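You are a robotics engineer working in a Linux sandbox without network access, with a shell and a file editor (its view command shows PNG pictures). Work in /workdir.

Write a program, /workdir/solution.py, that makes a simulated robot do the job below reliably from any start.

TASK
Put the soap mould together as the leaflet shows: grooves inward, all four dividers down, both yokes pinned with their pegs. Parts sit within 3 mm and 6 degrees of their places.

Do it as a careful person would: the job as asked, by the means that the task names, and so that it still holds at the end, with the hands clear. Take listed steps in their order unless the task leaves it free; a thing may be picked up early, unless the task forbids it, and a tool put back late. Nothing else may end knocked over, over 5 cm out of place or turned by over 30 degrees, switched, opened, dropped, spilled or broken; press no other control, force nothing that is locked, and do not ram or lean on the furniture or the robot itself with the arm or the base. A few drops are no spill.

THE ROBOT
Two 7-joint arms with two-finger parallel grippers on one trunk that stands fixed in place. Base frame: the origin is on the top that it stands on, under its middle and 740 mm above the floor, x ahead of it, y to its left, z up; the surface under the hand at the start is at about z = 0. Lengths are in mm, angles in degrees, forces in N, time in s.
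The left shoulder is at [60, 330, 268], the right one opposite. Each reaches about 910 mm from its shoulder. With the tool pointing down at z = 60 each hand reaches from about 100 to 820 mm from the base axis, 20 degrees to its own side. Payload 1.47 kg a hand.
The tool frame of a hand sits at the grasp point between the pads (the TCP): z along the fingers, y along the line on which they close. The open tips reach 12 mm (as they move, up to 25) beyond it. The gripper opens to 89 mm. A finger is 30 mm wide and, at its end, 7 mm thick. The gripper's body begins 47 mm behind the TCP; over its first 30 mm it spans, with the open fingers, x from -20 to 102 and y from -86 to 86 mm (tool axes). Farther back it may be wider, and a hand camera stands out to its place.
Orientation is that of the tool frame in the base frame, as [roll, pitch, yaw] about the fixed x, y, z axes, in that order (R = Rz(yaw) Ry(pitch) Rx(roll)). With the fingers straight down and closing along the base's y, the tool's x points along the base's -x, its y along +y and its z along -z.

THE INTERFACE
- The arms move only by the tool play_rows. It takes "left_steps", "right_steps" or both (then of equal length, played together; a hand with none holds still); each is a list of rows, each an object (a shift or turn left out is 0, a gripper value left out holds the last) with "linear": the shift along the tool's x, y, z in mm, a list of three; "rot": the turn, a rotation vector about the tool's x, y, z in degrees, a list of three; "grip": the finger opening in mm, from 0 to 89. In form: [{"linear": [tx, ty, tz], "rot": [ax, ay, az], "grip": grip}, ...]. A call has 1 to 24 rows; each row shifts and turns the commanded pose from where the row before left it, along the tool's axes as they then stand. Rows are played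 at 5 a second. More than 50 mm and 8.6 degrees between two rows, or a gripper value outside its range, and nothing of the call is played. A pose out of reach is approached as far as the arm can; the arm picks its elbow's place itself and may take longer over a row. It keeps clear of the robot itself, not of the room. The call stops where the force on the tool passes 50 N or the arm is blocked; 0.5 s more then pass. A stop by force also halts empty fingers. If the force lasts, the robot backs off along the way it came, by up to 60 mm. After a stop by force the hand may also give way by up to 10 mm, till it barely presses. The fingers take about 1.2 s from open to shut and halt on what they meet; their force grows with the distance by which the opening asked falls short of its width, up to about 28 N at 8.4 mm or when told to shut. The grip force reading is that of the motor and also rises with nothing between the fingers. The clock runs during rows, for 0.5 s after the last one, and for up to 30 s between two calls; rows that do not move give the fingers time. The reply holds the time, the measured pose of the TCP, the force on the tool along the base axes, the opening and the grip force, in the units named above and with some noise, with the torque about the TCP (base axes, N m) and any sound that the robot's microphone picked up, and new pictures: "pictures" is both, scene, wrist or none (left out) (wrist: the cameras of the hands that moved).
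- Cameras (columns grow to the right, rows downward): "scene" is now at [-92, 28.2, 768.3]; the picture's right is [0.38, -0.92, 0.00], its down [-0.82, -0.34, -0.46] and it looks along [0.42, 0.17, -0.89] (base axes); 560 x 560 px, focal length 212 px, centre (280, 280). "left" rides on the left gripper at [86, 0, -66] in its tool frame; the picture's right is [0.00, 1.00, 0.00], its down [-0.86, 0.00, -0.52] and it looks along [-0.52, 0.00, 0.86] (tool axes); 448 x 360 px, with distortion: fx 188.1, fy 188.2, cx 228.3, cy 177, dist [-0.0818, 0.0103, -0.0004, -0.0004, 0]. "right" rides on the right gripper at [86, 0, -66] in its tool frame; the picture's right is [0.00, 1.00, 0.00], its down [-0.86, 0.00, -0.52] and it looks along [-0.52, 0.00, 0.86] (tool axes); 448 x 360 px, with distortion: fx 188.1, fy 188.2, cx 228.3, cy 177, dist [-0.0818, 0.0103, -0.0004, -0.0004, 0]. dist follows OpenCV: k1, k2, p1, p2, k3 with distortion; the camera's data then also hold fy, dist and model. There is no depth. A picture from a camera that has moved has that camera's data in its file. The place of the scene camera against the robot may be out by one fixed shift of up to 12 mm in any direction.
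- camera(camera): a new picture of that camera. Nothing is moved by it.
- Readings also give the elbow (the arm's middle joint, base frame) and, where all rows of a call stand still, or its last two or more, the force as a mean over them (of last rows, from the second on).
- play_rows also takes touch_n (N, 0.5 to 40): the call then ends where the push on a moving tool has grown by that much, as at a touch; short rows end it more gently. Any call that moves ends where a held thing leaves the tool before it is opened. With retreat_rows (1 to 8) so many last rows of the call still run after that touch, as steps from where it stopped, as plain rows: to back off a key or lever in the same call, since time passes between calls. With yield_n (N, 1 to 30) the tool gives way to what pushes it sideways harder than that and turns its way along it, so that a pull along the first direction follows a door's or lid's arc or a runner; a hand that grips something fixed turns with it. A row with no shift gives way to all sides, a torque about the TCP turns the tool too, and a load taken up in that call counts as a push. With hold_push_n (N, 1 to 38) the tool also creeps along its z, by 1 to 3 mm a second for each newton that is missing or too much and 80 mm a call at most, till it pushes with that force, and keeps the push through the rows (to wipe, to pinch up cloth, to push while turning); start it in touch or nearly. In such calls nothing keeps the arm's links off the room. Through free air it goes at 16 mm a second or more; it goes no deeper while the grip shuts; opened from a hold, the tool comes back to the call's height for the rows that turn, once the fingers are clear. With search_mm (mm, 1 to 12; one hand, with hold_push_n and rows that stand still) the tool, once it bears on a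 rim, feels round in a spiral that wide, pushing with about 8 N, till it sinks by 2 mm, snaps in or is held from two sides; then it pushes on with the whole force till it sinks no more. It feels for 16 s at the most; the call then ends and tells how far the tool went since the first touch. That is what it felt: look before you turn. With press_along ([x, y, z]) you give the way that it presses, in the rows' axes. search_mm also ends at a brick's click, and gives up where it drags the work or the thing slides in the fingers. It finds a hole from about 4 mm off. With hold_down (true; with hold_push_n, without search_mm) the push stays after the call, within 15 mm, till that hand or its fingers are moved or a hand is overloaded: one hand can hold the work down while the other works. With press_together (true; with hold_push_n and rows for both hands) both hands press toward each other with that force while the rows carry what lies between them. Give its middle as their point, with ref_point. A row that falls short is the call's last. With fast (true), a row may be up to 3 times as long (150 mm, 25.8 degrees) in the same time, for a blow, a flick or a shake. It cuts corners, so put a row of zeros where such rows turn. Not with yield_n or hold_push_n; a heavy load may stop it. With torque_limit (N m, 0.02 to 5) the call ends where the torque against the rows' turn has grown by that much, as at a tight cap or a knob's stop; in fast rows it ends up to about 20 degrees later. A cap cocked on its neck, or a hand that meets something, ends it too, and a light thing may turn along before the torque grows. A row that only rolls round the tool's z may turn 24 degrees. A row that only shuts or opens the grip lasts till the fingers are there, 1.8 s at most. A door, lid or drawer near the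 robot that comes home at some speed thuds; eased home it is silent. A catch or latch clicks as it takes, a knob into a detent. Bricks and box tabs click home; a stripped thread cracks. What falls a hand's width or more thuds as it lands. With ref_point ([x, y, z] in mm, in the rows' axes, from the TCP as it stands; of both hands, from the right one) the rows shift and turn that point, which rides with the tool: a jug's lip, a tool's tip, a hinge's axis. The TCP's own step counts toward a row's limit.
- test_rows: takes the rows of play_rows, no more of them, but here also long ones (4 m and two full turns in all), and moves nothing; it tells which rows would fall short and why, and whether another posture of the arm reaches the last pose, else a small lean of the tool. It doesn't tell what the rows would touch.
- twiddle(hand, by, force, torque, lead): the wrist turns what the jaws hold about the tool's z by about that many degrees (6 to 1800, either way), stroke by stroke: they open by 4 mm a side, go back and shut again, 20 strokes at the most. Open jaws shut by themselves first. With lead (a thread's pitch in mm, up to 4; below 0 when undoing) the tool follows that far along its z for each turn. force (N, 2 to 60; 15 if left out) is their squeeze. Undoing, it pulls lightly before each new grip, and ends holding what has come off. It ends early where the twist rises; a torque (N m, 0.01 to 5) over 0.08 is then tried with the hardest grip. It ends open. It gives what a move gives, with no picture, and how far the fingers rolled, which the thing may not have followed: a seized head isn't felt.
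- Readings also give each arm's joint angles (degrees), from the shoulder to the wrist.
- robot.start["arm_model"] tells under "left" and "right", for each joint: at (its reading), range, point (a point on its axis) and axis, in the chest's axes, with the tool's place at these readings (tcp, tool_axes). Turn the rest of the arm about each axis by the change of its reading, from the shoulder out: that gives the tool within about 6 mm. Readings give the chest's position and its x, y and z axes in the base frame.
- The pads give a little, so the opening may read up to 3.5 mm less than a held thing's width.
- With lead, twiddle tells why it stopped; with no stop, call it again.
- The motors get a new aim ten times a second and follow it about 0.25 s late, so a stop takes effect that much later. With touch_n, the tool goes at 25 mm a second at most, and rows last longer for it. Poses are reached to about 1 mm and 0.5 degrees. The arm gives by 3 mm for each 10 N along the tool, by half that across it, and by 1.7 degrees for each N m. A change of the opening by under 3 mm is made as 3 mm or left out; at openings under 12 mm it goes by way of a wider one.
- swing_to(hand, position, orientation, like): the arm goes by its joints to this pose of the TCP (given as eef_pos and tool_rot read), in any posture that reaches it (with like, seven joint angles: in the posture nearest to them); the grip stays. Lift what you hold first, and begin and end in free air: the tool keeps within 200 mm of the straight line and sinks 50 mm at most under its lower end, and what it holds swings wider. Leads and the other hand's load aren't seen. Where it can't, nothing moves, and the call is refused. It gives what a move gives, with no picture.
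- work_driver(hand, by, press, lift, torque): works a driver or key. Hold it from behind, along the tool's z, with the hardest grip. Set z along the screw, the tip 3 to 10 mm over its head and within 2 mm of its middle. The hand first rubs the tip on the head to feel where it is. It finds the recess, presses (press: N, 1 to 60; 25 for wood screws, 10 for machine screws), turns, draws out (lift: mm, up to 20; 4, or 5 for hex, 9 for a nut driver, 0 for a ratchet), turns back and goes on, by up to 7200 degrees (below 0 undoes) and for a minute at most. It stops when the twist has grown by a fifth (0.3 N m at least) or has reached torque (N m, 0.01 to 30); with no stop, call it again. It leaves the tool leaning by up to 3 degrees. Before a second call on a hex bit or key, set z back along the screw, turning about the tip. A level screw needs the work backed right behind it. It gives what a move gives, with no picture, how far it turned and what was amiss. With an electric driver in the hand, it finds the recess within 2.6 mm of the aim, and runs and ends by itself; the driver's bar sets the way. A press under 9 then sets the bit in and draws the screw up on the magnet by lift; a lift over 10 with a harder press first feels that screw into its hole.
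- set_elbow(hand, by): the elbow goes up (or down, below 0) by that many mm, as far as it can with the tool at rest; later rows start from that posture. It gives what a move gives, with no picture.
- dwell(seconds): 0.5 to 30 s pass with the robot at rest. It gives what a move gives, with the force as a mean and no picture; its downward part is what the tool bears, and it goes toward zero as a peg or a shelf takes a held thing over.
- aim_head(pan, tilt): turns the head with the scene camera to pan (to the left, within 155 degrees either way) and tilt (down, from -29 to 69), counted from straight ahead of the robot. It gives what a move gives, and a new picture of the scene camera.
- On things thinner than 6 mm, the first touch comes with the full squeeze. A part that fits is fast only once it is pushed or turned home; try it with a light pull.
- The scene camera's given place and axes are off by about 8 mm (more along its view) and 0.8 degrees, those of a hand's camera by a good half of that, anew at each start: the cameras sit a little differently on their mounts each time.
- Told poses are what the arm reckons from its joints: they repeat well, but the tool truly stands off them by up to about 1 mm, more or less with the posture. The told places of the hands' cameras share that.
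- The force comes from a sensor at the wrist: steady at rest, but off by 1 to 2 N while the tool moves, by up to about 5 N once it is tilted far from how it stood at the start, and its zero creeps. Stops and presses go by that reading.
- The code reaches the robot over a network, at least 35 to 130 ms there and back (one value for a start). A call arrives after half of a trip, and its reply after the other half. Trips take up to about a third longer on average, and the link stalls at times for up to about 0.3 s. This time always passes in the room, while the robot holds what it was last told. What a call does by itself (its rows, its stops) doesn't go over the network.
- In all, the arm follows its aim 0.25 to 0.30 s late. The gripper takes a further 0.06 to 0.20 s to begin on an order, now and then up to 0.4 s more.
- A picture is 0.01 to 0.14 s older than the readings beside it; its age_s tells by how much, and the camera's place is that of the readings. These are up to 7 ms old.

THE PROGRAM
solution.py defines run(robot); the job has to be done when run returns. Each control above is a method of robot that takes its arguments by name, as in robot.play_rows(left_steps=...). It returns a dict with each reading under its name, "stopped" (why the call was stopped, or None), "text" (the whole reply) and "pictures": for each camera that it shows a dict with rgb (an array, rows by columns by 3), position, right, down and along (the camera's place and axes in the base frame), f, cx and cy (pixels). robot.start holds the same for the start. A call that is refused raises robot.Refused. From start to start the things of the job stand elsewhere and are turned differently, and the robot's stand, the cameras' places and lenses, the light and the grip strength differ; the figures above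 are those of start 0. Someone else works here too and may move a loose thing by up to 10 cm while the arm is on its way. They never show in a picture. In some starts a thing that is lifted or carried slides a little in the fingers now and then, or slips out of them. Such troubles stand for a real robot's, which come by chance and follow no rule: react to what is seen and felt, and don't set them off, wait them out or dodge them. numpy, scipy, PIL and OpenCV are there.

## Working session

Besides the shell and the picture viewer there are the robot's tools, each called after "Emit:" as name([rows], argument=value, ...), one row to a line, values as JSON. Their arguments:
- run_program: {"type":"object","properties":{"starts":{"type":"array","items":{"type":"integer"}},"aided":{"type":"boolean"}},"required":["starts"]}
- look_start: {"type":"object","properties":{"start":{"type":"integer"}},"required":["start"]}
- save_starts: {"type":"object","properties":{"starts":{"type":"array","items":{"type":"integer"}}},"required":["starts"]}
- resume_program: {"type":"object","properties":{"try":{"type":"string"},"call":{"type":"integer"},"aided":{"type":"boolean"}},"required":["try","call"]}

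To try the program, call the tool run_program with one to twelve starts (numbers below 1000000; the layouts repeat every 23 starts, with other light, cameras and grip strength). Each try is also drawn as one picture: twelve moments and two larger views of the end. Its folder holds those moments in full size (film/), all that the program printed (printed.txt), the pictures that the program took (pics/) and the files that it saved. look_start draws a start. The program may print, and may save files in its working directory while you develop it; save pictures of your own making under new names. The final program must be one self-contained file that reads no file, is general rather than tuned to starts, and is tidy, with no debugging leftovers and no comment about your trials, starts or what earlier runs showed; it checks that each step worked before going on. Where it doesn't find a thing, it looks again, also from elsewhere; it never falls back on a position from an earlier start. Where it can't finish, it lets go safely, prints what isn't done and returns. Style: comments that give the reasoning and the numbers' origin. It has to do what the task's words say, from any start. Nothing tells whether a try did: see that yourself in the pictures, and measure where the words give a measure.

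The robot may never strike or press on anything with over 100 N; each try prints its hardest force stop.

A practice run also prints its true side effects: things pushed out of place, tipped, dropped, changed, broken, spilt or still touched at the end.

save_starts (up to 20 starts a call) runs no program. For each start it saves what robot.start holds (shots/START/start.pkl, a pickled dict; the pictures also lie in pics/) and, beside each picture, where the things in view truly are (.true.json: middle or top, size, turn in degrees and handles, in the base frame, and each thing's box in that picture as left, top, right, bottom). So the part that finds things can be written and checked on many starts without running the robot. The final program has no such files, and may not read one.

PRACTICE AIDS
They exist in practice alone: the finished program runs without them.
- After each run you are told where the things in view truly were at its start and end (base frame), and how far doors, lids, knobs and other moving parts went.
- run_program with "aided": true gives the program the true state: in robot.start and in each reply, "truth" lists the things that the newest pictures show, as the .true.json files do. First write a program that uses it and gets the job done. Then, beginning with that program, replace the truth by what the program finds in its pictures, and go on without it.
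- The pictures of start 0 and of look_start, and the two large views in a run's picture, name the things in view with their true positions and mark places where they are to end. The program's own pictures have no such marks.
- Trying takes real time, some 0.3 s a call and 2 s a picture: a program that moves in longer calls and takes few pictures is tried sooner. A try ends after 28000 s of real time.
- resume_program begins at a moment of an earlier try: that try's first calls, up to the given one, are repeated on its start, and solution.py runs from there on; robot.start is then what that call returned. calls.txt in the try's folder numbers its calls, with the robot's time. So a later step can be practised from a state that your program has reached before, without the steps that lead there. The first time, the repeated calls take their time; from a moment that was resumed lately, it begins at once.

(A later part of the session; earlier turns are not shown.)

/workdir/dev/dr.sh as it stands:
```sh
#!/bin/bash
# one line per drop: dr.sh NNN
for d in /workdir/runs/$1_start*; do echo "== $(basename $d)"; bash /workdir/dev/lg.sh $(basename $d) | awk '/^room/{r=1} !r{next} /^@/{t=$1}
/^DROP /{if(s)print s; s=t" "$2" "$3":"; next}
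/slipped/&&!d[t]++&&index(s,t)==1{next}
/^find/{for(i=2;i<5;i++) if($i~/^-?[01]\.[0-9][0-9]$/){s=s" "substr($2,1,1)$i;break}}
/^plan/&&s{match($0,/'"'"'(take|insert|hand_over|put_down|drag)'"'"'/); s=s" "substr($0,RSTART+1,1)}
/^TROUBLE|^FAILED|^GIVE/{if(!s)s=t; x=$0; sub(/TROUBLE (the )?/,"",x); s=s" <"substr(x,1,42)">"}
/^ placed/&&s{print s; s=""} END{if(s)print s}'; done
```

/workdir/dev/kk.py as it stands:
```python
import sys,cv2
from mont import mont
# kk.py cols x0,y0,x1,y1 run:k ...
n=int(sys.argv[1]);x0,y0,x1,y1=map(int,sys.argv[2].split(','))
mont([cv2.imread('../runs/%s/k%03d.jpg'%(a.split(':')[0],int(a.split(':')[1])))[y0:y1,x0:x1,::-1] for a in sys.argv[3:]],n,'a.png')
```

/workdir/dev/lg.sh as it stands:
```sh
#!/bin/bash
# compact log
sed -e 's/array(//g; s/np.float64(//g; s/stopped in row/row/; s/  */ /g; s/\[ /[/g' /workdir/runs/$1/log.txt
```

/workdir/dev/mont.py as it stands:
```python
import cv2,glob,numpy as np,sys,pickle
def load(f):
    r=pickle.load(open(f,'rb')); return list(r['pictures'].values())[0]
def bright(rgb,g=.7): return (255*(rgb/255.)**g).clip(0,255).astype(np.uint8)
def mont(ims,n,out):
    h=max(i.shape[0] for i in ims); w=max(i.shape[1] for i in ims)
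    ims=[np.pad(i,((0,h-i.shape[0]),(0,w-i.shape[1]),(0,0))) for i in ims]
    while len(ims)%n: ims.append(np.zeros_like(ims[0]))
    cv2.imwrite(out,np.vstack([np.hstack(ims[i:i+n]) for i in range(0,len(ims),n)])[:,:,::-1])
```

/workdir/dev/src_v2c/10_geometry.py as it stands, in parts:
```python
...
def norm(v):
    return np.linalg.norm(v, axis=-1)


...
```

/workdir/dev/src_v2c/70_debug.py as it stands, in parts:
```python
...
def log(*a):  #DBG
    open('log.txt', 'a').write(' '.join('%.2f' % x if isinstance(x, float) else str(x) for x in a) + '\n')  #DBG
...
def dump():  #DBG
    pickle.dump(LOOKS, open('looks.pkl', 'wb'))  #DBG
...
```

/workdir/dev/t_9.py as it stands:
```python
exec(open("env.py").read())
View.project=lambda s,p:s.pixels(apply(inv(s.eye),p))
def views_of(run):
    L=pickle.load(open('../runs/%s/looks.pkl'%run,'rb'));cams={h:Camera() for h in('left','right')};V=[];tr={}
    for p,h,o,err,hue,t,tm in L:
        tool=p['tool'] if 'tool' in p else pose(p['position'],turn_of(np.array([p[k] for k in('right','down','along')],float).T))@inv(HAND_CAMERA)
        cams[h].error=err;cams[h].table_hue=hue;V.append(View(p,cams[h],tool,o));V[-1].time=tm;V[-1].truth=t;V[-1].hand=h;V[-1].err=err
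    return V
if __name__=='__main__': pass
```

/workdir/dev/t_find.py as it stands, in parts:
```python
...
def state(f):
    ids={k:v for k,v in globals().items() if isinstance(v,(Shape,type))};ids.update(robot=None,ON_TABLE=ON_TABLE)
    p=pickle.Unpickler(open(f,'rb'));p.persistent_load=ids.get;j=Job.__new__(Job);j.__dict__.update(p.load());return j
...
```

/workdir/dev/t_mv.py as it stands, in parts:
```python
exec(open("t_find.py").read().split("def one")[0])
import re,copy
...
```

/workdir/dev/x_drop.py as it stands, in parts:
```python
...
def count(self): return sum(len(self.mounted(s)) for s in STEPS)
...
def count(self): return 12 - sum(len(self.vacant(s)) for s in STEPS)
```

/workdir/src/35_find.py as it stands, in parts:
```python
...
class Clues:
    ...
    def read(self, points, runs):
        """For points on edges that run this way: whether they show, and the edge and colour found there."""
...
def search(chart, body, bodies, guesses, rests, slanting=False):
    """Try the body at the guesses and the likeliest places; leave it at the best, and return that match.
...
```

Emit:
run_program(starts=[2,3,4,6,8,21], aided=true)

```text
start 2: the program ran to its end; ended at 2842 s after 1501 calls; force stops 0; side effects: none; picture: runs/032_start2/film.png
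truly, at the start (base frame, mm): mould base middle [240.0, 16.0, 10.0], turned -89.0 degrees; grooved side middle [249.0, 366.0, 33.0], turned 96.0 degrees; end block middle [36.0, 216.0, 28.0], turned -170.0 degrees; blue yoke middle [449.0, 241.0, 15.0], turned 57.0 degrees; grooved side middle [176.0, -308.0, 33.0], turned -80.0 degrees; end block middle [391.0, 131.0, 28.0], turned 59.0 degrees; blue yoke middle [291.0, 548.0, 15.0], turned 77.0 degrees; divider middle [442.0, -122.0, 42.0], turned -100.0 degrees; divider middle [434.0, -171.0, 42.0], turned -100.0 degrees; divider middle [426.0, -220.0, 42.0], turned -100.0 degrees; divider middle [417.0, -270.0, 42.0], turned -100.0 degrees; divider holder middle [425.0, -225.0, 9.0], turned -100.0 degrees; leaflet middle [634.0, -77.0, 133.0], turned -95.0 degrees
truly, at the end (base frame, mm): mould base middle [243.0, 9.0, 10.0], turned -88.0 degrees; grooved side middle [289.0, 10.0, 44.0], turned -88.0 degrees; end block middle [246.0, -95.0, 48.0], turned -88.0 degrees; blue yoke middle [239.0, 113.0, 76.0], turned -88.0 degrees; locking peg middle [239.0, 113.0, 86.0], turned 68.0 degrees; grooved side middle [197.0, 8.0, 44.0], turned 92.0 degrees; end block middle [240.0, 113.0, 48.0], turned -88.0 degrees; blue yoke middle [246.0, -95.0, 76.0], turned -88.0 degrees; locking peg middle [246.0, -96.0, 86.0], turned -124.0 degrees; divider middle [243.0, 28.0, 58.0], turned -88.0 degrees; divider middle [244.0, -38.0, 42.0], turned -178.0 degrees; divider middle [242.0, 67.0, 58.0], turned 92.0 degrees; divider middle [449.0, 41.0, 3.0], turned 0.0 degrees; divider holder middle [425.0, -226.0, 9.0], turned -100.0 degrees; soap pot middle [630.0, 490.0, 65.0], turned -82.0 degrees
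Trying again: the grooved side has slipped out of the fingers.
Trying again: the end block has slipped out of the fingers.
Trying again: the end block has slipped out of the fingers.
Trying again: the divider has slipped out of the fingers.
Trying again: the divider has slipped out of the fingers.
Trying again: the divider did not go down.
Trying again: the divider did not go down.
Trying again: the divider did not go down.
Trying again: the divider did not go down.
Trying again: the mould does not show where it was.
Trying again: the divider did not go down.
Trying again: the mould does not show where it was.
Trying again: the divider did not go down.
Trying again: the mould does not show where it was.
Trying again: the divider did not go down.
Trying again: the divider did not go down.
Trying again: the yoke has slipped out of the fingers.
Trying again: the yoke did not go down.
Trying again: the yoke did not go down.
Trying again: the yoke did not go down.
Trying again: the yoke did not go down.
Trying again: the yoke did not go down.
Trying again: the yoke has slipped out of the fingers.
Trying again: the peg has slipped out of the fingers.
The mould is put together.

start 3: the program ran to its end; ended at 750 s after 317 calls; force stops 0; side effects: mould side is still touched; picture: runs/032_start3/film.png
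truly, at the start (base frame, mm): mould base middle [287.0, 132.0, 10.0], turned -90.0 degrees; grooved side middle [237.0, 452.0, 33.0], turned 98.0 degrees; end block middle [154.0, 127.0, 28.0], turned 42.0 degrees; blue yoke middle [415.0, 397.0, 15.0], turned 106.0 degrees; locking peg middle [205.0, -253.0, 25.0], turned 168.0 degrees; grooved side middle [127.0, -116.0, 33.0], turned -70.0 degrees; end block middle [405.0, 262.0, 28.0], turned -169.0 degrees; blue yoke middle [413.0, 527.0, 15.0], turned 93.0 degrees; locking peg middle [443.0, -261.0, 25.0], turned -174.0 degrees; divider middle [336.0, -102.0, 42.0], turned -92.0 degrees; divider middle [334.0, -152.0, 42.0], turned -92.0 degrees; divider middle [332.0, -202.0, 42.0], turned -92.0 degrees; divider middle [330.0, -252.0, 42.0], turned -92.0 degrees; leaflet middle [619.0, 178.0, 133.0], turned -92.0 degrees; soap pot middle [630.0, 590.0, 65.0], turned -82.0 degrees; divider holder middle [332.0, -207.0, 9.0], turned -92.0 degrees
truly, at the end (base frame, mm): mould base middle [286.0, 129.0, 10.0], turned -90.0 degrees; grooved side middle [331.0, 128.0, 44.0], turned -90.0 degrees; end block middle [154.0, 127.0, 28.0], turned 42.0 degrees; blue yoke middle [415.0, 397.0, 15.0], turned 106.0 degrees; locking peg middle [205.0, -253.0, 25.0], turned 168.0 degrees; grooved side middle [102.0, -139.0, 30.0], turned -76.0 degrees; end block middle [405.0, 262.0, 28.0], turned -169.0 degrees; blue yoke middle [413.0, 527.0, 15.0], turned 93.0 degrees; locking peg middle [443.0, -261.0, 25.0], turned -174.0 degrees; divider middle [336.0, -102.0, 42.0], turned -92.0 degrees; divider middle [334.0, -152.0, 42.0], turned -92.0 degrees; divider middle [332.0, -202.0, 42.0], turned -92.0 degrees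; divider middle [330.0, -252.0, 42.0], turned -92.0 degrees; soap pot middle [630.0, 590.0, 65.0], turned -82.0 degrees
Trying again: the grooved side did not go down.
Trying again: the grooved side has slipped out of the fingers.
Not finished: the grooved side is not to be found. Not in place: 1 x grooved side, 2 x end block, 4 x divider, 2 x yoke, 2 x peg.

start 4: the program ran to its end; ended at 1416 s after 746 calls; force stops 0; side effects: none; picture: runs/032_start4/film.png
truly, at the start (base frame, mm): mould base middle [242.0, 16.0, 10.0], turned -93.0 degrees; grooved side middle [250.0, 315.0, 33.0], turned 99.0 degrees; end block middle [358.0, -76.0, 28.0], turned -168.0 degrees; blue yoke middle [413.0, 153.0, 15.0], turned -36.0 degrees; locking peg middle [412.0, -185.0, 25.0], turned 9.0 degrees; grooved side middle [185.0, -329.0, 33.0], turned -84.0 degrees; end block middle [461.0, 276.0, 28.0], turned -178.0 degrees; blue yoke middle [357.0, 401.0, 15.0], turned -132.0 degrees; locking peg middle [441.0, -348.0, 25.0], turned -80.0 degrees; divider middle [329.0, -224.0, 42.0], turned -93.0 degrees; divider middle [327.0, -273.0, 42.0], turned -93.0 degrees; divider middle [325.0, -323.0, 42.0], turned -93.0 degrees; divider middle [323.0, -373.0, 42.0], turned -93.0 degrees; leaflet middle [629.0, 16.0, 133.0], turned -91.0 degrees; divider holder middle [325.0, -328.0, 9.0], turned -93.0 degrees
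truly, at the end (base frame, mm): mould base middle [245.0, 21.0, 10.0], turned -93.0 degrees; grooved side middle [291.0, 18.0, 44.0], turned -93.0 degrees; end block middle [251.0, 124.0, 48.0], turned 87.0 degrees; blue yoke middle [239.0, -84.0, 76.0], turned 87.0 degrees; locking peg middle [239.0, -84.0, 86.0], turned -25.0 degrees; grooved side middle [200.0, 23.0, 44.0], turned 87.0 degrees; end block middle [239.0, -83.0, 48.0], turned -93.0 degrees; blue yoke middle [251.0, 124.0, 76.0], turned -93.0 degrees; locking peg middle [251.0, 125.0, 86.0], turned 97.0 degrees; divider middle [246.0, 40.0, 58.0], turned -93.0 degrees; divider middle [242.0, -38.0, 58.0], turned -93.0 degrees; divider middle [248.0, 79.0, 58.0], turned 87.0 degrees; divider middle [240.0, 3.0, 75.0], turned -95.0 degrees; divider holder middle [325.0, -328.0, 9.0], turned -93.0 degrees; leaflet middle [629.0, 16.0, 133.0], turned -91.0 degrees
Trying again: the grooved side has slipped out of the fingers.
Trying again: the grooved side has slipped out of the fingers.
Trying again: the end block has slipped out of the fingers.
Trying again: the divider has slipped out of the fingers.
Trying again: the divider has slipped out of the fingers.
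Trying again: the yoke has slipped out of the fingers.
Trying again: the yoke has slipped out of the fingers.
The mould is put together.

start 6: the program ran to its end; ended at 1643 s after 869 calls; force stops 0; side effects: none; picture: runs/032_start6/film.png
truly, at the start (base frame, mm): mould base middle [176.0, 14.0, 10.0], turned -99.0 degrees; grooved side middle [215.0, 358.0, 33.0], turned 88.0 degrees; end block middle [154.0, 283.0, 28.0], turned -29.0 degrees; blue yoke middle [406.0, 315.0, 15.0], turned -101.0 degrees; locking peg middle [90.0, -216.0, 25.0], turned -9.0 degrees; grooved side middle [241.0, -324.0, 33.0], turned -108.0 degrees; end block middle [418.0, 167.0, 28.0], turned 40.0 degrees; blue yoke middle [307.0, 422.0, 15.0], turned 146.0 degrees; locking peg middle [369.0, -109.0, 25.0], turned 112.0 degrees; divider middle [387.0, -211.0, 42.0], turned -92.0 degrees; divider middle [385.0, -261.0, 42.0], turned -92.0 degrees; divider middle [384.0, -311.0, 42.0], turned -92.0 degrees; divider middle [383.0, -361.0, 42.0], turned -92.0 degrees; divider holder middle [384.0, -316.0, 9.0], turned -92.0 degrees; leaflet middle [640.0, -78.0, 133.0], turned -90.0 degrees
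truly, at the end (base frame, mm): mould base middle [179.0, 14.0, 10.0], turned -100.0 degrees; grooved side middle [134.0, 23.0, 44.0], turned 80.0 degrees; end block middle [197.0, 117.0, 48.0], turned 79.0 degrees; blue yoke middle [196.0, 118.0, 76.0], turned 80.0 degrees; locking peg middle [196.0, 117.0, 86.0], turned -39.0 degrees; grooved side middle [223.0, 6.0, 44.0], turned -100.0 degrees; end block middle [161.0, -88.0, 48.0], turned -100.0 degrees; blue yoke middle [161.0, -88.0, 76.0], turned 80.0 degrees; locking peg middle [161.0, -88.0, 86.0], turned 33.0 degrees; divider middle [182.0, 34.0, 58.0], turned -100.0 degrees; divider middle [189.0, 72.0, 58.0], turned 80.0 degrees; divider middle [175.0, -4.0, 58.0], turned 79.0 degrees; divider middle [168.0, -43.0, 58.0], turned 80.0 degrees; divider holder middle [384.0, -317.0, 9.0], turned -91.0 degrees
Trying again: the grooved side has slipped out of the fingers.
Trying again: the grooved side has slipped out of the fingers.
Trying again: the end block has slipped out of the fingers.
Trying again: the end block does not show where it was.
Trying again: the divider has slipped out of the fingers.
Trying again: the divider has slipped out of the fingers.
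Trying again: the divider has slipped out of the fingers.
Trying again: the yoke has slipped out of the fingers.
Trying again: the yoke does not show where it was.
Trying again: the peg has slipped out of the fingers.
The mould is put together.

start 8: the program ran to its end; ended at 3222 s after 1474 calls; force stops 0; side effects: none; picture: runs/032_start8/film.png
truly, at the start (base frame, mm): mould base middle [305.0, 118.0, 10.0], turned 1.0 degrees; grooved side middle [247.0, 491.0, 33.0], turned 65.0 degrees; end block middle [324.0, 261.0, 28.0], turned 131.0 degrees; blue yoke middle [401.0, 413.0, 15.0], turned -176.0 degrees; locking peg middle [265.0, -40.0, 25.0], turned -45.0 degrees; grooved side middle [284.0, -199.0, 33.0], turned -89.0 degrees; end block middle [196.0, 289.0, 28.0], turned -53.0 degrees; blue yoke middle [416.0, 620.0, 15.0], turned -75.0 degrees; locking peg middle [99.0, -4.0, 25.0], turned -173.0 degrees; divider middle [412.0, -137.0, 42.0], turned -103.0 degrees; divider middle [401.0, -186.0, 42.0], turned -103.0 degrees; divider middle [390.0, -234.0, 42.0], turned -103.0 degrees; divider middle [379.0, -283.0, 42.0], turned -103.0 degrees; soap pot middle [630.0, 590.0, 65.0], turned -82.0 degrees; leaflet middle [645.0, 165.0, 133.0], turned -87.0 degrees; divider holder middle [389.0, -239.0, 9.0], turned -103.0 degrees
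truly, at the end (base frame, mm): mould base middle [305.0, 123.0, 10.0], turned 2.0 degrees; grooved side middle [306.0, 77.0, 44.0], turned -178.0 degrees; end block middle [408.0, 127.0, 48.0], turned 2.0 degrees; blue yoke middle [162.0, 278.0, 15.0], turned -15.0 degrees; locking peg middle [380.0, 124.0, 42.0], turned 111.0 degrees; grooved side middle [303.0, 168.0, 44.0], turned 2.0 degrees; end block middle [201.0, 120.0, 48.0], turned 2.0 degrees; blue yoke middle [409.0, 126.0, 76.0], turned -178.0 degrees; locking peg middle [99.0, -4.0, 25.0], turned -173.0 degrees; divider middle [285.0, 123.0, 58.0], turned 2.0 degrees; divider middle [363.0, 125.0, 58.0], turned -178.0 degrees; divider middle [324.0, 124.0, 58.0], turned 2.0 degrees; divider middle [246.0, 121.0, 58.0], turned 2.0 degrees; leaflet middle [645.0, 165.0, 133.0], turned -87.0 degrees; divider holder middle [389.0, -239.0, 9.0], turned -103.0 degrees
Trying again: the grooved side has slipped out of the fingers.
Trying again: the end block has slipped out of the fingers.
Trying again: the end block has slipped out of the fingers.
Trying again: the divider has slipped out of the fingers.
Trying again: the divider has slipped out of the fingers.
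Trying again: the fingers did not get hold of the yoke.
Trying again: the yoke has slipped out of the fingers.
Trying again: the peg has slipped out of the fingers.
Trying again: the peg did not go down.
Trying again: the peg did not go down.
Trying again: the peg did not go down.
Trying again: the peg did not go down.
Trying again: the fingers did not get hold of the peg.
Trying again: the fingers did not get hold of the peg.
Trying again: the fingers did not get hold of the peg.
Trying again: the fingers did not get hold of the peg.
Trying again: the fingers did not get hold of the peg.
Trying again: the mould does not show where it was.
Trying again: the yoke has slipped out of the fingers.
Trying again: the peg does not show where it was.
The mould is put together.

start 21: the program ran to its end; ended at 1810 s after 922 calls; force stops 0; side effects: none; picture: runs/032_start21/film.png
truly, at the start (base frame, mm): mould base middle [243.0, 232.0, 10.0], turned -81.0 degrees; grooved side middle [234.0, 588.0, 33.0], turned 89.0 degrees; end block middle [387.0, 268.0, 28.0], turned 38.0 degrees; blue yoke middle [287.0, 623.0, 15.0], turned -11.0 degrees; locking peg middle [413.0, -53.0, 25.0], turned -77.0 degrees; grooved side middle [116.0, -72.0, 33.0], turned -108.0 degrees; end block middle [457.0, 379.0, 28.0], turned -20.0 degrees; blue yoke middle [410.0, 524.0, 15.0], turned -49.0 degrees; locking peg middle [513.0, -192.0, 25.0], turned 41.0 degrees; divider middle [334.0, 10.0, 42.0], turned -96.0 degrees; divider middle [329.0, -40.0, 42.0], turned -96.0 degrees; divider middle [324.0, -90.0, 42.0], turned -96.0 degrees; divider middle [318.0, -140.0, 42.0], turned -96.0 degrees; leaflet middle [625.0, 193.0, 133.0], turned -84.0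 degrees; divider holder middle [323.0, -95.0, 9.0], turned -96.0 degrees; soap pot middle [630.0, 690.0, 65.0], turned -82.0 degrees
truly, at the end (base frame, mm): mould base middle [245.0, 227.0, 10.0], turned -80.0 degrees; grooved side middle [289.0, 234.0, 44.0], turned -80.0 degrees; end block middle [226.0, 330.0, 48.0], turned -81.0 degrees; blue yoke middle [262.0, 124.0, 76.0], turned -80.0 degrees; locking peg middle [226.0, 330.0, 86.0], turned 55.0 degrees; grooved side middle [200.0, 219.0, 44.0], turned 100.0 degrees; blue yoke middle [226.0, 330.0, 76.0], turned 100.0 degrees; locking peg middle [261.0, 124.0, 86.0], turned -51.0 degrees; divider middle [248.0, 208.0, 58.0], turned 100.0 degrees; divider middle [234.0, 284.0, 58.0], turned -81.0 degrees; divider middle [241.0, 246.0, 58.0], turned 99.0 degrees; divider middle [255.0, 169.0, 58.0], turned 100.0 degrees; divider holder middle [324.0, -95.0, 9.0], turned -96.0 degrees; leaflet middle [625.0, 193.0, 133.0], turned -84.0 degrees
Trying again: the grooved side has slipped out of the fingers.
Trying again: the grooved side was not handed over: it is the other way round.
Trying again: the grooved side was not handed over: it is the other way round.
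Trying again: the end block has slipped out of the fingers.
Trying again: the fingers did not get hold of the end block.
Trying again: the end block has slipped out of the fingers.
Trying again: the divider has slipped out of the fingers.
Trying again: the divider has slipped out of the fingers.
Trying again: the fingers did not get hold of the divider.
Trying again: the divider has slipped out of the fingers.
Trying again: the yoke has slipped out of the fingers.
Trying again: the yoke has slipped out of the fingers.
The mould is put together.
```

```bash
cd /workdir; bash dev/dr.sh 032 | cut -c1-200; bash dev/lg.sh 032_start4 | awk '/DROP .* divider/{r=1} /plan yoke/{r=0} r' | grep -v marks | cut -c1-140 | head -70;  bash dev/lg.sh 032_start4 | tail -14 | cut -c1-140
```

```text
== 032_start2
@107.8 way grooved: g0.81 t i
@285.4 way end: e0.85 t p t i
@440.3 lift end: e0.85 t h p t i
@730.2 way divider: d0.72 t i
@866.9 way divider: d0.20 d0.66 t i <divider did not go down> i <divider did not go down> p d0.92 t h i <divider did not go down> i <divider did not go down> p d0.64 t i <mould does not show where it 
@1846.3 lift yoke: y0.80 t i <yoke did not go down> p y0.67 t i <yoke did not go down> p y0.73 t i <yoke did not go down> p y0.74 t i <yoke did not go down> p y0.74 t i <yoke did not go down> p y0.72 
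@2482.4 way yoke: y0.89 t h i
@2677.3 lift peg: p0.75 t h i
== 032_start21
@159.8 way grooved: g0.51 g0.60 t h <grooved side was not handed over: it is th> h <grooved side was not handed over: it is th> p g0.88 t h i
@489.4 lift end: e0.86 t <fingers did not get hold of the end block> e0.86 t h i
@706.6 way end: e0.86 t h i
@835.9 lift divider: d0.89 t i
@963.4 lift divider: d0.88 t <fingers did not get hold of the divider> d0.94 t h i
@1278.6 lift divider: d0.84 t h i
@1449.7 lift yoke: y0.87 t h i
@1601.0 lift yoke: y0.92 t i
== 032_start3
@107.1 <grooved side did not go down> p g0.76 t i
@233.8 lift grooved: g0.40 g0.37 g0.32 g0.33 g0.32 g0.34 g0.33 g0.34 <FAILED the grooved side is not to be found> <GIVE UP the grooved side is not to be foun>
== 032_start4
@61.0 lift grooved: g0.85 t i
@186.4 lift grooved: g0.88 t i
@281.1 lift end: e0.85 t i
@447.6 lift divider: d0.80 t i
@647.2 way divider: d0.29 d0.29 d0.28 d0.29 d0.56 t i
@975.3 <FAILED no arm can get at the divider> t
@980.0 lift yoke: y0.94 t h i
@1162.5 way yoke: y0.95 t h i
== 032_start6
@61.7 lift grooved: g0.90 t i
@185.2 lift grooved: g0.87 t h i
@346.6 way end: e0.78 t p t <end block does not show where it was> e0.66 t p t i
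@758.2 lift divider: d0.74 t h i
@909.7 lift divider: d0.92 t i
@1024.6 lift divider: d0.94 t p t h i
@1250.2 lift yoke: y0.84 t i
@1334.3 <yoke does not show where it was> y0.86 t i
@1406.3 lift peg: p0.69 t i
== 032_start8
@60.4 lift grooved: g0.84 t i
@256.8 lift end: e0.83 t h i
@405.4 lift end: e0.78 t h i
@607.8 lift divider: d0.83 t i
@727.5 lift divider: d0.86 t i
@902.8 <fingers did not get hold of the yoke> y0.95 t i
@998.0 way yoke: y0.83 p <FAILED no arm can get at the yoke> t
@1030.4 lift peg: p0.52 p0.60 t h i <peg did not go down> i <peg did not go down> p p0.60 p0.64 t h i <peg did not go down> i
 p0.62 t i <peg did not go down> i
 p0.75 t <fingers did not get hold of the peg> p0.75 t <fingers did not get hold of the peg> p0.69 t <fingers did not get hold of the peg> p0.71 t <fingers did not get hold of the peg> p0.72 t <finger
 y0.89 p0.61 p0.62 t
@2507.8 lift yoke: y0.37 y0.36 y0.42 y0.89 t h i
@2779.3 <peg does not show where it was> p0.40 p0.39 p0.37 p0.32 p0.35 p0.34 p0.40 p0.39 <FAILED the peg is not to be found>
DROP lift divider [327.93 -224.09 171.47]
TROUBLE the divider has slipped out of the fingers
@481.7
find divider 0.80 [344.65 -229.81 16.16] 176.52 [-0.01 0. 1. ] 4
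@507.1
plan divider 0.74 ('right', 'take', [344.01, -229.67, 93.1 ]), [0.01, -0. , -1. ]), -3.482593293972715)) 1s
check divider 0.85 [-0.3 0.18 -0. 0. 0. -0.09]
 k021
grip 4.80 [-0.2 0.1 0.3] [0.19 -0.4 -0.18 0.06 -0.13 0.08]
@527.0
plan divider 0.36 ('right', 'insert', [246.17, 39.43, 95.4 ]), [0., 0., -1.]), -3.081302979794988)) 0s
 regard 0.58 [0.07 -0.01 1.2 -0.17 0.04 -0.13]
 base 0.91 [0.3 0.55 -0. ]
 k022
 regard 0.57 [0.04 0.08 1.22 -0.12 0.03 -0.11]
 base 0.65 [-0.04 0.22 -0.01]
 k023
 push 0.20
 down None [-0.5 0.2 0.6] 0.56
 k024
 placed divider 0.96 [-19.36 0.32 19.95] [-0.1 -0.07 -0.16] height -0.77
@563.3
plan divider 1.22 ('left', 'take', [325.47, -273.89, 79.73]), [0., -0., -1.]), 177.2395859800619)) 0s
check divider holder 0.91 [0.46 -0.59 0.08 0.02 -0.01 0.03]
 k025
grip 4.80 [-0.3 -0.2 0.6] [0.25 -0.01 0.27 0.12 0.28 -0.1 ]
@588.9
plan divider 0.65 ('left', 'insert', [242.01, -38.07, 95.9 ]), [-0., 0., -1.]), 176.80208231745073)) 0s
 regard 0.52 [0.03 -0.17 0.26 0.01 0.01 0.05]
 base 0.86 [-0.16 -0.34 0.06]
 k026
 regard 0.50 [0. -0.19 0.45 0.02 -0. 0.08]
 base 0.63 [0.32 0.54 0.02]
 k027
 push 0.30
 down None [-0.2 -0.6 1.1] 1.07
 k028
 placed divider 0.85 [58.62 0.14 20.01] [-0.07 -0.17 -0.26] height 0.52
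@624.2
plan divider 1.56 ('right', 'take', [321.46, -374.42, 80.05]), [0., -0., -1.]), -2.6020425795129274)) 0s
check divider holder 0.92 [0.68 0.96 0.21 0.06 -0.01 0.04]
 k029
grip 4.80 [-0.2 0.1 0.1] [0.19 0.06 0.2 0.04 0.09 -0.12]
@647.2
plan divider 0.95 ('right', 'insert', [248.34, 78.27, 95.9 ]), [-0., 0., -1.]), -2.945590194869053)) 0s
DROP way divider [260.08 5.39 215. ]
TROUBLE the divider has slipped out of the fingers
@656.1
find divider 0.29 [244.87 0.68 36.7 ] -2.24 [0. 0. 1.] 4
find divider 0.29 [246.61 4.96 54.69] 0.67 [0. 0. 1.] 6
find divider 0.28 [245.81 1.85 39.7 ] -2.21 [0. 0. 1.] 10
find divider 0.29 [245.91 1.8 39.69] -2.27 [0. 0. 1.] 12
find divider 0.56 [765.45 345.83 12.44] -78.38 [-0.31 0.51 0.8 ] 20
@903.8
plan divider 1.33 ('right', 'take', [324.6 , -323.92, 80.17]), [0., -0., -1.]), -2.598126893831261)) 1s
check divider holder 0.93 [0.21 0.06 0.1 -0.02 -0.01 -0.04]
 k030
grip 4.80 [-0.1 0.1 -0.1] [0.33 -0.07 -0.19 0.15 0.17 -0. ]
@938.7
plan divider 0.97 ('right', 'insert', [247.82, 78.3 , 95.5 ]), [0., 0., -1.]), 177.05428889537228)) 0s
 regard 0.55 [0.06 -0.1 -0.26 0.03 0.07 -0.09]
 base 0.81 [0.39 0.65 -0.13]
 k031
 regard 0.51 [0.04 -0.03 -0.34 -0.06 0.06 -0.25]
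 base 0.59 [-0.37 -0.17 -0. ]
 k032
 push 0.20
 down None [-0.3 -0.2 0.3] 0.15
 k033
 placed divider 0.94 [-58.56 0.34 20.02] [-0.01 -0.04 0.29] height 0.40
 placed peg 0.90 [104.57 0.09 61.01] [-0.39 0.04 -0. ] height 0.81
@1380.3
 k054
 placed grooved side 0.79 [0.03 -45.7 10.97] [0.06 0.01 -0.06] height 0.23
 marks [5.19 0. 0.17 -4.96]
 placed grooved side 0.84 [0.1 45.52 10.98] [0.06 0. -0.08] height -0.06
 marks [5.63 0. 0.21 -2.24]
 placed divider 0.92 [-19.34 0.06 19.93] [-0.01 -0.12 0.3 ] height -0.16
 placed divider 0.75 [58.59 -0.37 19.98] [0. -0.06 0.04] height -0.12
 placed divider 0.90 [-58.57 -0.38 19.95] [-0.01 0.01 0.39] height -0.42
 placed yoke 0.92 [-103.96 0.14 61.06] [-0.04 -0.01 0.04] height 0.25
 placed yoke 0.98 [104.38 -0.25 61.08] [0.02 -0.03 0.15] height 0.19
 placed peg 0.90 [104.53 -0.21 61.2 ] [-0.08 -0.03 0. ] height 1.09
 placed peg 0.89 [-104.17 -0.13 61.15] [-0.12 -0.06 -0. ] height 0.70
```

```bash
cd /workdir; python - <<'E'
import glob,re
n=0
for d in sorted(glob.glob('runs/0[123]*')):
    try: T=open(d+'/log.txt').read()
    except: continue
    if int(d[5:8])<22: continue
    B=T.split('\n@')[1:]
    takes=sum("'take'" in b for b in B)
    n+=takes
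    for b in B:
        if 'slipped' in b and 'DROP ' not in b:
            L=b.split('\n')
            print(d[5:],L[0],re.search(r"'(take|insert|hand_over|put_down)'",b).group(1),[l for l in L if 'slipped' in l][0][12:24],'|',[l.split()[0] for l in L[1:] if l])
print(n,'takes')
E
```

```text
022_start3 203.8 insert end block ha | ['plan', 'TROUBLE']
023_start1 678.2 take divider has  | ['plan', 'check', 'k037', 'grip', 'TROUBLE']
023_start19 316.0 insert end block ha | ['plan', 'TROUBLE']
023_start20 211.1 take end block ha | ['plan', 'check', 'k011', 'grip', 'TROUBLE']
023_start9 223.5 insert end block ha | ['plan', 'TROUBLE']
027_start16 1517.1 put_down divider has  | ['plan', 'TROUBLE', 'FAILED']
027_start17 736.1 take divider has  | ['plan', 'check', 'k023', 'grip', 'TROUBLE']
029_start24 298.1 take divider has  | ['plan', 'check', 'k017', 'grip', 'TROUBLE']
029_start24 494.9 take divider has  | ['plan', 'check', 'k030', 'grip', 'TROUBLE']
029_start39 586.6 take peg has slip | ['plan', 'check', 'k041', 'grip', 'TROUBLE']
031_start5 588.2 take end block ha | ['plan', 'marks', 'check', 'k017', 'grip', 'TROUBLE']
881 takes
```

```bash
cd /workdir; for x in "022_start3 203.8" "023_start19 316.0" "023_start9 223.5"; do set -- $x; bash dev/lg.sh $1 | grep -B6 -A5 "^@$2" | grep -E "^plan|^find|TROUBLE" | cut -c1-110; awk -v t=$2 '$2+0>=t-3 && $2+0<t+9' runs/$1/calls.txt | cut -c1-110 | head -8; done
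```

```text
plan end block 1.04 ('right', 'take', [153.97, 128.11, 57.45]), [-0., -0., -1.]), -47.65122380192236)) 0s
plan end block 0.40 ('right', 'insert', [284.64, 28.26, 77.93]), [-0., 0., -1.]), 179.26422380975092)) 0s
TROUBLE the end block has slipped out of the fingers
find end block 0.79 [181.16 69.75 8.99] -59.75 [0. 1. -0.] 4
106 202.4 s play_rows
107 203.8 s play_rows
108 205.5 s play_rows
109 207.9 s swing_to
110 210.1 s swing_to
plan end block 2.54 ('right', 'take', [368.06, 120. , 60.36]), [0.26, 0. , -0.97]), 180.0)) 0s
plan end block 0.90 ('right', 'insert', [200.14, -200.13, 80.85]), [-0.25, -0.07, -0.97]), 14.715981899141838)
TROUBLE the end block has slipped out of the fingers
find end block 0.73 [368.64 116.44 0.25] 178.47 [-0. -0. 1.] 4
158 314.6 s play_rows
159 316.0 s play_rows
160 317.1 s swing_to
161 318.6 s play_rows
162 321.1 s swing_to
163 324.2 s swing_to
plan end block 0.55 ('left', 'take', [420.12, 197.9 , 57.31]), [0., -0., -1.]), 64.49899396538781)) 0s
plan end block 0.44 ('left', 'insert', [396.62, -59.97, 77.4 ]), [0., -0., -1.]), -63.76236932858815)) 0s
TROUBLE the end block has slipped out of the fingers
find end block 0.84 [428.91 172.77 -0.04] -130.08 [-0. 0. 1.] 4
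120 222.1 s play_rows
121 223.5 s play_rows
122 224.8 s play_rows
123 226.2 s swing_to
124 228.7 s swing_to
125 229.5 s play_rows
126 231.5 s play_rows
127 231.6 s camera
```

```bash
cd /workdir; bash dev/lg.sh 032_start8 | awk '/^@998/{r=1} r' | grep -v -E "marks|^ k0" | cut -c1-150 | head -64; echo ...;  bash dev/lg.sh 032_start8 | awk '/^@2779/{r=1} r' | cut -c1-130 | head -16
```

```text
@998.0
plan yoke 1.60 ('left', 'insert', [198.87, 116.8 , 104.28]), [-0., -0., -1.]), -89.06033162577558)) 0s
DROP way yoke [270. 299.02 215. ]
TROUBLE the yoke has slipped out of the fingers
@1006.6
find yoke 0.83 [160.61 277.81 30.44] -105.29 [0. 0. -1.] 4
@1025.9
plan yoke inf None 1s
FAILED no arm can get at the yoke
@1030.4
plan peg 1.25 ('left', 'take', [264.52, -40.65, 56.94]), [-0., 0., -1.]), -86.32410007894556)) 2s
check peg 0.80 [0.07 2.18 -0. -0. 0. 0. ]
grip 18.00 [0.4 -0.7 -0.4] [0.1 -0.14 -0.34 -0.08 -0.31 0.13]
DROP lift peg [264.6 -38.46 133.52]
TROUBLE the peg has slipped out of the fingers
@1051.2
find peg 0.52 [269.23 -54.53 8.93] 5.41 [-0. 1. 0.] 4
find peg 0.60 [264.45 -55.73 4.46] 21.71 [0.72 0.68 0.16] 6
@1099.2
plan peg 42.62 ('right', 'take', [266.56, -65.38, 25.95]), [0., 0., -1.]), -77.644279087008)) 77s
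check peg 0.49 [0.25 -0.82 0. -0. 0.02 0.1 ]
feel row 9 (ri [-0.05 0.3 -0.97 -0.12 0.06 -0.24] 0.51
grip 7.80 [-0.2 0.7 0.1] [-0.15 0.5 -0.07 -0.12 0.06 -0.24]
@1156.4
plan peg 37.66 ('right', 'hand_over', [329.43, -22.85, 267.62]), [-0.03, 0.7 , -0.72]), 87.53575829324576)) 4s
over 0.44 [0.44 1.72 -0.63 -0.03 0.13 -0.1 ] None k048
grip 17.70 [-0.9 0.7 0.6] [0.23 1.19 0.21 0.01 0.33 0.13]
 handed [0.3 -0.4 0.5] 17.70
@1186.3
plan peg 1.06 ('left', 'insert', [407.29, 117.68, 122.86]), [-0. , 0.26, -0.97]), -89.0620422289146)) 1s
 regard 0.36 [-0.1 0.48 -1.83 -0.09 -0.01 0. ]
 base 0.85 [-0.3 -0.57 -0.01]
 regard 0.37 [-0.11 0.47 -2. -0.14 -0.02 0. ]
 base 0.72 [-0.05 0.16 0.02]
 in 0 [-0.65 -0.77 1. ] [0.31 -0.94 3.56 0.17 0.12 0. ]
 down row 3 (le [0.7 -1.4 0.9] 27.26
 searched time: 1225.1
left_eef_pos: [408.8, 116.1, 146.9]
left_tool_rot: [179.9, 15.3, -88.4]
left_ft_force: [-0.5, -1.3, 8.3]
left_mean force: [0.13, -2.05, 8.19]
left_wrist_torque: [0.19, 0.11, 0.04]
left_gr [-0.5 -1.3 8.3] 22.26
 down row 4 (le [0. -0.9 0.7] 20.26
 searched time: 1243.7
left_eef_pos: [408.9, 112.8, 141.5]
left_tool_rot: [-179.3, 14.3, -86.8]
left_ft_force: [0.8, -6.5, 9.3]
left_mean force: [-0.08, -3.49, 8.12]
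left_wrist_torque: [-0.08, 0.06, 0.04]
left_ [0.8 -6.5 9.3] 16.86
 down row 3 (le [0.3 -1. 0.2] 16.46
 searched time: 1254.9
left_eef_pos: [410.6, 109.3, 135.0]
left_tool_rot: [-179.3, 14.9, -86.1]
left_ft_force: [-0.4, -0.7, 1.5]
left_mean force: [-0.34, -3.52, 7.71]
left_wrist_torque: [0.13, 0.06, 0.03]
left_ [-0.4 -0.7 1.5] 10.36
TROUBLE the peg did not go down
@1257.9
plan peg 1.01 ('left', 'insert', [406.25, 123.86, 124.85]), [0.01, -0.26, -0.97]), 90.94885232736868)) 1s
 regard 0.18 [-0.02 0.04 -9.83 -0.04 -0.01 0.01]
 base 0.75 [1.5 4.22 1.3 ]
...
@2779.3
plan peg 5.48 ('left', 'take', [416.67, 124.3 , 119.71]), [-0.54, -0.04, -0.84]), -152.74809427194313)) 7s
check peg 0.14 [-7. -6.12 -0. -3.16 -0.4 2. ]
TROUBLE the peg does not show where it was
@2800.9
find peg 0.40 [386.36 137.15 69.65] 32.13 [0.79 0.56 0.24] 4
find peg 0.39 [380.05 138.99 69.62] 73.50 [0.79 0.56 0.24] 6
find peg 0.37 [400.11 79.96 69.66] -176.16 [0.79 0.56 0.24] 10
find peg 0.32 [371.67 127.33 69.6 ] 97.62 [0.79 0.56 0.24] 12
find peg 0.35 [377.83 127.97 69.66] 68.99 [0.79 0.56 0.24] 20
find peg 0.34 [383.31 135.37 69.68] 55.41 [0.79 0.56 0.24] 22
find peg 0.40 [395. 134.62 82.09] -4.98 [0.25 0.94 -0.25] 30
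find peg 0.39 [395.26 134.42 82.08] -4.20 [0.25 0.94 -0.25] 32
FAILED the peg is not to be found
@3200.9
 k082
```

```bash
cd /workdir/dev; cat tru.py; bash lg.sh 032_start8 | awk '/^@1257/{r=1} /^@1900/{r=0} r' | grep -v -E "marks|^left_|^right_|searched" | cut -c1-120 | head -60; python kk.py 3 248,200,648,600 032_start8:47 032_start8:48 032_start8:49 032_start8:50 032_start8:51 032_start8:52
```

```text
import sys,pickle
L=pickle.load(open('/workdir/runs/%s/looks.pkl'%sys.argv[1],'rb'));t0,t1=map(float,sys.argv[2:4]);seen=[]
for p,h,o,e,hue,tr,tm in L:
    new=[(x['name'].split()[-1],x['centre'],x['yaw'],x['tilt'],x['foot_top_z']) for x in tr or []]
    new=[n for n in new if n not in seen];seen+=new
    if t0<=tm<=t1 and new: print('%.0f'%tm,h[0],' | '.join('%s %d,%d,%d y%d t%d z%d'%(n,*c,y,t,f[0]) for n,c,y,t,f in new))
@1257.9
plan peg 1.01 ('left', 'insert', [406.25, 123.86, 124.85]), [0.01, -0.26, -0.97]), 90.94885232736868)) 1s
 regard 0.18 [-0.02 0.04 -9.83 -0.04 -0.01 0.01]
 base 0.75 [1.5 4.22 1.3 ]
 k051
 regard 0.18 [0. -0.05 -9.16 0.03 -0. 0. ]
 base 0.73 [-0.15 -0.02 -0.04]
 k052
 down row 7 (le [-0.1 -0.5 1.1] 7.53
TROUBLE the peg did not go down
@1278.2
plan peg 47.84 ('left', 'put_down', [212. , -41.91, 69.91]), [-0.18, 0.18, -0.97]), -45.00355938932552)) 2s
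put [0.8 -0.79 -9.11 -0.06 -0.09 0.1 ] [0.3 -0.8 0.2]
@1294.9
find peg 0.60 [191.43 -16.85 8.94] 41.29 [-0. 1. 0.] 4
find peg 0.64 [191.6 -16.98 9.01] 41.24 [-0. 1. 0.] 6
@1382.0
plan peg 42.21 ('right', 'take', [198.19, -24.5 , 25.95]), [0., 0., -1.]), -48.76497558839353)) 87s
check peg 0.49 [-2.31 -2.03 -0. -0. 0. 4.6 ]
 k053
feel row 10 (r [0.3 0.45 -1.09 0.07 0.07 -0.03] 0.51
grip 8.10 [0.1 1.3 0. ] [0.4 0.15 -0.19 0.14 0. -0.03]
@1429.2
plan peg 38.28 ('right', 'hand_over', [329.67, -22.93, 270.63]), [-0.03, 0.67, -0.74]), 88.2084142131432)) 4s
over 0.50 [0.02 -1.39 0.54 0.05 0.08 -0.1 ] None k054
grip 17.70 [0. -0.7 0.3] [0.25 1.15 0.32 0.09 0.04 0.11]
 handed [0.3 -0.8 0.2] 17.70
@1459.6
plan peg 1.77 ('left', 'insert', [409. , 127.16, 119.95]), [0., 0., -1.]), 2.1039766462854064)) 0s
 regard 0.26 [-0.09 -0.04 -14.8 0.02 -0.01 0. ]
 base 0.84 [-0.45 -0.19 -0.15]
 k055
 regard 0.38 [-0.14 0.11 1.46 -0.09 -0.02 -0.01]
 base 0.56 [0.26 -0.28 0.06]
 k056
 down row 6 (le [0.2 -0.6 0.9] 14.10
 down row 3 (le [-0.2 -0.2 1.2] 11.30
 down False [0.6 -0.4 0.8] 8.10
TROUBLE the peg did not go down
@1519.0
plan peg 2.01 ('left', 'insert', [407.43, 126.62, 118.5 ]), [-0., 0., -1.]), -177.9815866198782)) 0s
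 regard 0.20 [-0.13 0.2 -7.76 -0.02 -0.04 -0. ]
 base 0.82 [-0.5 -0.64 0.06]
 k057
 regard 0.18 [-0.14 0.17 -8.09 -0.07 -0.04 -0. ]
 base 0.64 [0.2 0.43 -0.02]
 k058
 down None [0.3 0. 0.6] 2.97
 k059
 placed peg 0.28 [105.08 0.88 60.97] [-0.27 -0.13 -0. ] height 9.49
@1540.1
find peg 0.62 [409.98 126.64 77.19] 99.75 [0. 0. 1.] 4
@1584.7
plan peg 2.41 ('right', 'take', [410.01, 126.61, 134.01]), [-0., 0., -1.]), 174.7469943454377)) 9s
check peg 0.74 [0.5 -0.81 -0. 0.01 -0.05 -0. ]
 k060
grip 18.00 [0. 1.2 0.1] [0.22 -0.01 0.21 -0.02 0.22 0.12]
@1607.7
plan peg 1.37 ('right', 'insert', [407.84, 126.15, 119.15]), [-0., 0., -1.]), 91.9438390694265)) 0s
 regard 0.39 [0.12 -0.22 0.65 -0.11 0.01 0. ]
```

View /workdir/dev/a.png

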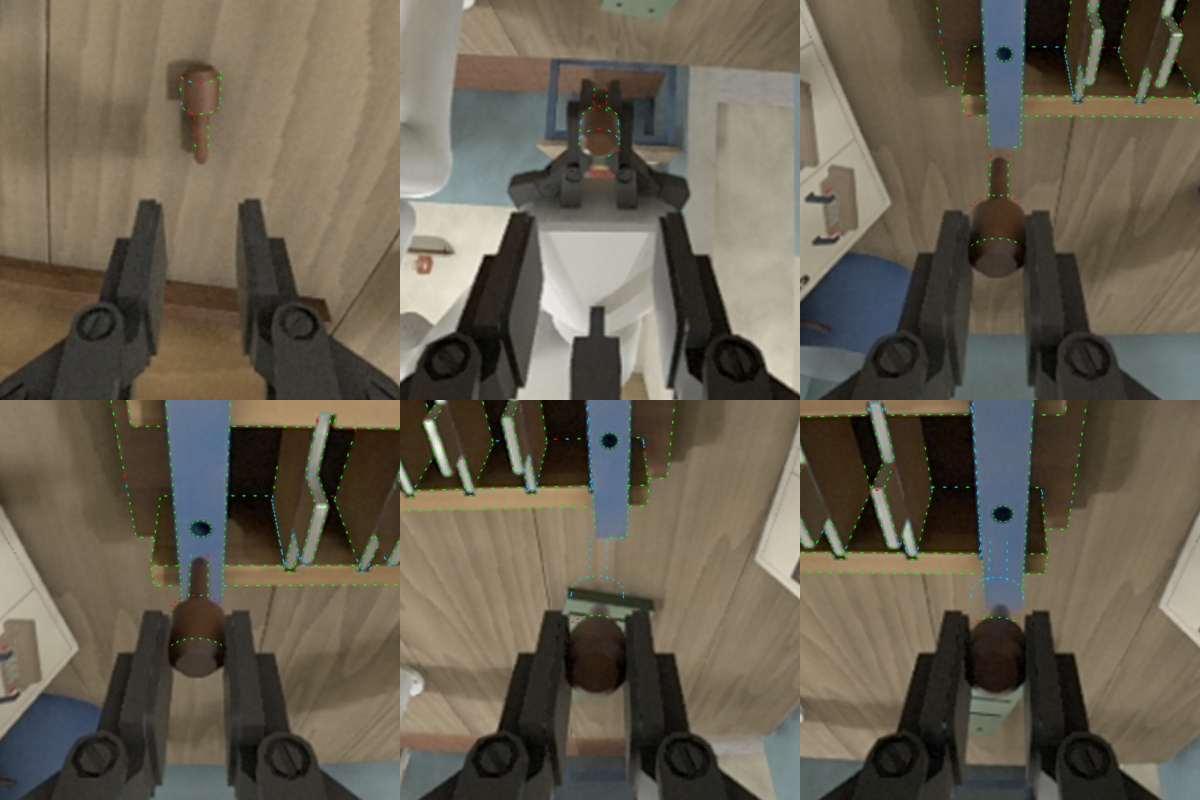

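```bash
cd /workdir/dev; python tru.py 032_start8 1040 1720 | grep -o -E "^[0-9]+ [lr]|peg [^|]*|yoke 40[^|]*|yoke 41[^|]*" | tr '\n' ' ' | sed 's/ \([0-9]* [lr] \)/\n\1/g' | grep -E "peg|yoke"; bash lg.sh 032_start8 | awk '/^@1607/{r=1} /^@1900/{r=0} r' | grep -v -E "marks|^left_|^right_|searched" | cut -c1-120 | head -34
```

```text
1057 l peg 270,-78,9 y12 t90 z-3
1176 l peg 329,-2,264 y148 t46 z238
1197 l peg 408,122,186 y-42 t9 z160
1202 l peg 408,121,129 y-42 t9 z103
1263 l peg 407,117,198 y149 t35 z171  yoke 411,127,76 y2 t0 z61 
1268 l peg 410,122,147 y150 t35 z120
1313 r peg 207,-36,9 y45 t90 z-3  yoke 411,126,76 y2 t0 z61
1448 l peg 330,-1,268 y139 t48 z243
1467 l peg 412,128,188 y53 t0 z164
1471 l peg 411,127,145 y54 t0 z120
1525 l peg 410,127,193 y-126 t9 z167  yoke 412,126,76 y2 t0 z61 
1530 l peg 410,127,145 y-126 t9 z119
1540 l peg 411,126,101 y-127 t5 z76  yoke 413,126,76 y2 t0 z61
1611 r peg 408,126,187 y150 t5 z161
1617 r peg 411,125,127 y150 t4 z102
1681 r peg 410,129,190 y-34 t16 z163  yoke 406,126,76 y-3 t0 z61 
1686 r peg 410,128,133 y-34 t16 z106 
@1607.7
plan peg 1.37 ('right', 'insert', [407.84, 126.15, 119.15]), [-0., 0., -1.]), 91.9438390694265)) 0s
 regard 0.39 [0.12 -0.22 0.65 -0.11 0.01 0. ]
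 base 0.91 [0.62 -1.81 0.08]
 k061
 regard 0.37 [0.1 -0.18 0.48 -0.05 0.01 -0. ]
 base 0.68 [-0.09 0.1 0.07]
 k062
 in 0 [0.25 1.18 0.7 ] [1.29 0.72 5.43 0.27 -0.04 -0.2 ]
 down row 4 (ri [0.1 1.5 0.5] 29.03
 down row 3 (ri [-0.5 1.4 0.2] 26.23
 down row 3 (ri [0.4 0.8 0.9] 17.83
 short right 8.65 None [48.4 23.4 5.3 98.6 -1.9 56.7 -38.9] 
TROUBLE the peg did not go down
@1674.6
plan peg 1.38 ('right', 'insert', [408.85, 125.09, 118.67]), [-0., -0., -1.]), -88.00131310080822)) 1s
 regard 0.28 [-0.03 0.02 0.05 -0.02 -0.02 0. ]
 base 0.72 [0.74 0.51 0.09]
 k063
 regard 0.30 [-0.06 0.03 0.03 0. -0.02 0.01]
 base 0.60 [0.08 -0.42 0.01]
 k064
 down row 3 (ri [0. 1.1 0.2] 24.66
 down row 3 (ri [-0.4 1. 1. ] 22.96
 down row 3 (ri [0.3 0.9 -0.1] 11.76
 k065
 placed peg 0.42 [104.55 -0.73 60.95] [0.95 -0.12 -0. ] height 13.01
@1735.6
find peg 0.75 [403.64 156.43 94.49] 134.74 [0.96 -0.17 0.21] 4
@1783.1
plan peg 10.36 ('right', 'take', [407.28, 97.76, 111.33]), [0.03, 0.75, -0.66]), -72.99636839644238)) 36s
check peg 0.38 [1.87 -0.7 -0. 0.03 -0.46 -2.22]
 k066
grip 20.10 [0. 0.3 1.9] [-0.02 0.58 0.48 0.16 0.15 -0.07]
```

```bash
cd /workdir/dev; cat > t_peg.py <<'E'
exec(open("t_mv.py").read().split("def one")[0].replace('''exec(open("t_find.py").read().split("def one")[0])''','',0))
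E
cat > t_peg.py <<'E'
exec(open("t_find.py").read().split("def one")[0])
import re,glob
def cases():
    C=[]
    for d in sorted(glob.glob('../runs/02[6-9]*')+glob.glob('../runs/03*')):
        run=d[8:];txt=open(d+'/log.txt').read().split('\n@')[1:]
        for a,b in zip(txt,txt[1:]):
            if 'plan peg' in b and "'insert'" in b and 'regard' in b:
                C.append((run,float(b.split()[0]),'hand_over' in a,'did not go' in a,'did not go' in b,b.count('searched')))
    return C
if __name__=='__main__':
  D=[];last=None
  for c in cases():
    run,t=c[:2]
    if run!=last: V=views_of(run);last=run
    j=state('../runs/%s/s%06.1f.pkl'%(run,t));vs=[v for v in V if v.time>t+.1][:2]
    arm=[a for a in j.arms if a.load][0]
    tr=[min([x for x in v.truth if 'peg' in x['name']] or [None],key=lambda x:x and norm(x['centre']-v.tool[:3,3])) for v in vs]
    if c[2] or c[3] or c[4] or c[5]: print(c,[x and (x['tilt'],x['yaw']) for x in tr],'lean %.0f'%np.degrees(np.arccos(-vs[-1].tool[2,2])))
    D.append((c,[(v.rgb.astype(np.uint8),v.tool,v.opening,v.focal,v.centre,v.dist) for v in vs],arm.camera.error,arm.camera.table_hue,arm.load.in_hand,tr))
  pickle.dump(D,open('pegs.pkl','wb'));print(len(D),tr[0])
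E
OMP_NUM_THREADS=1 python t_peg.py
```

```text
('027_start16', 2248.8, True, False, False, 2) [(0, -2.0), (0, -2.0)] lean 15
('027_start5', 1415.8, True, False, False, 0) [(1, 9.0), (1, 9.0)] lean 15
('027_start5', 1573.7, True, False, False, 0) [(0, 14.0), (0, 14.0)] lean 15
('029_start36', 611.7, False, False, False, 1) [(1, 30.0), (1, 30.0)] lean 0
('029_start43', 772.8, True, False, False, 0) [(0, 148.0), (0, 148.0)] lean 0
('032_start2', 2795.7, True, False, False, 0) [(0, 68.0), (0, 68.0)] lean 0
('032_start6', 1595.2, True, False, False, 0) [(0, 33.0), (0, 33.0)] lean 0
('032_start8', 1186.3, True, False, True, 3) [(9, -42.0), (9, -42.0)] lean 15
('032_start8', 1257.9, False, True, True, 0) [(35, 149.0), (35, 150.0)] lean 15
('032_start8', 1459.6, True, False, True, 2) [(0, 53.0), (0, 54.0)] lean 0
('032_start8', 1519.0, False, True, False, 0) [(9, -126.0), (9, -126.0)] lean 0
('032_start8', 1607.7, False, False, True, 3) [(5, 150.0), (4, 150.0)] lean 1
('032_start8', 1674.6, False, True, False, 3) [(16, -34.0), (16, -34.0)] lean 0
('032_start8', 2322.4, False, False, False, 1) [(12, 111.0), (12, 111.0)] lean 30
57 {'name': 'locking peg', 'centre': [410.0, 129.0, 183.0], 'size': [18.0, 18.0, 49.0], 'yaw': 111.0, 'tilt': 12, 'foot_top_z': [157.0, 210.0]}
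```

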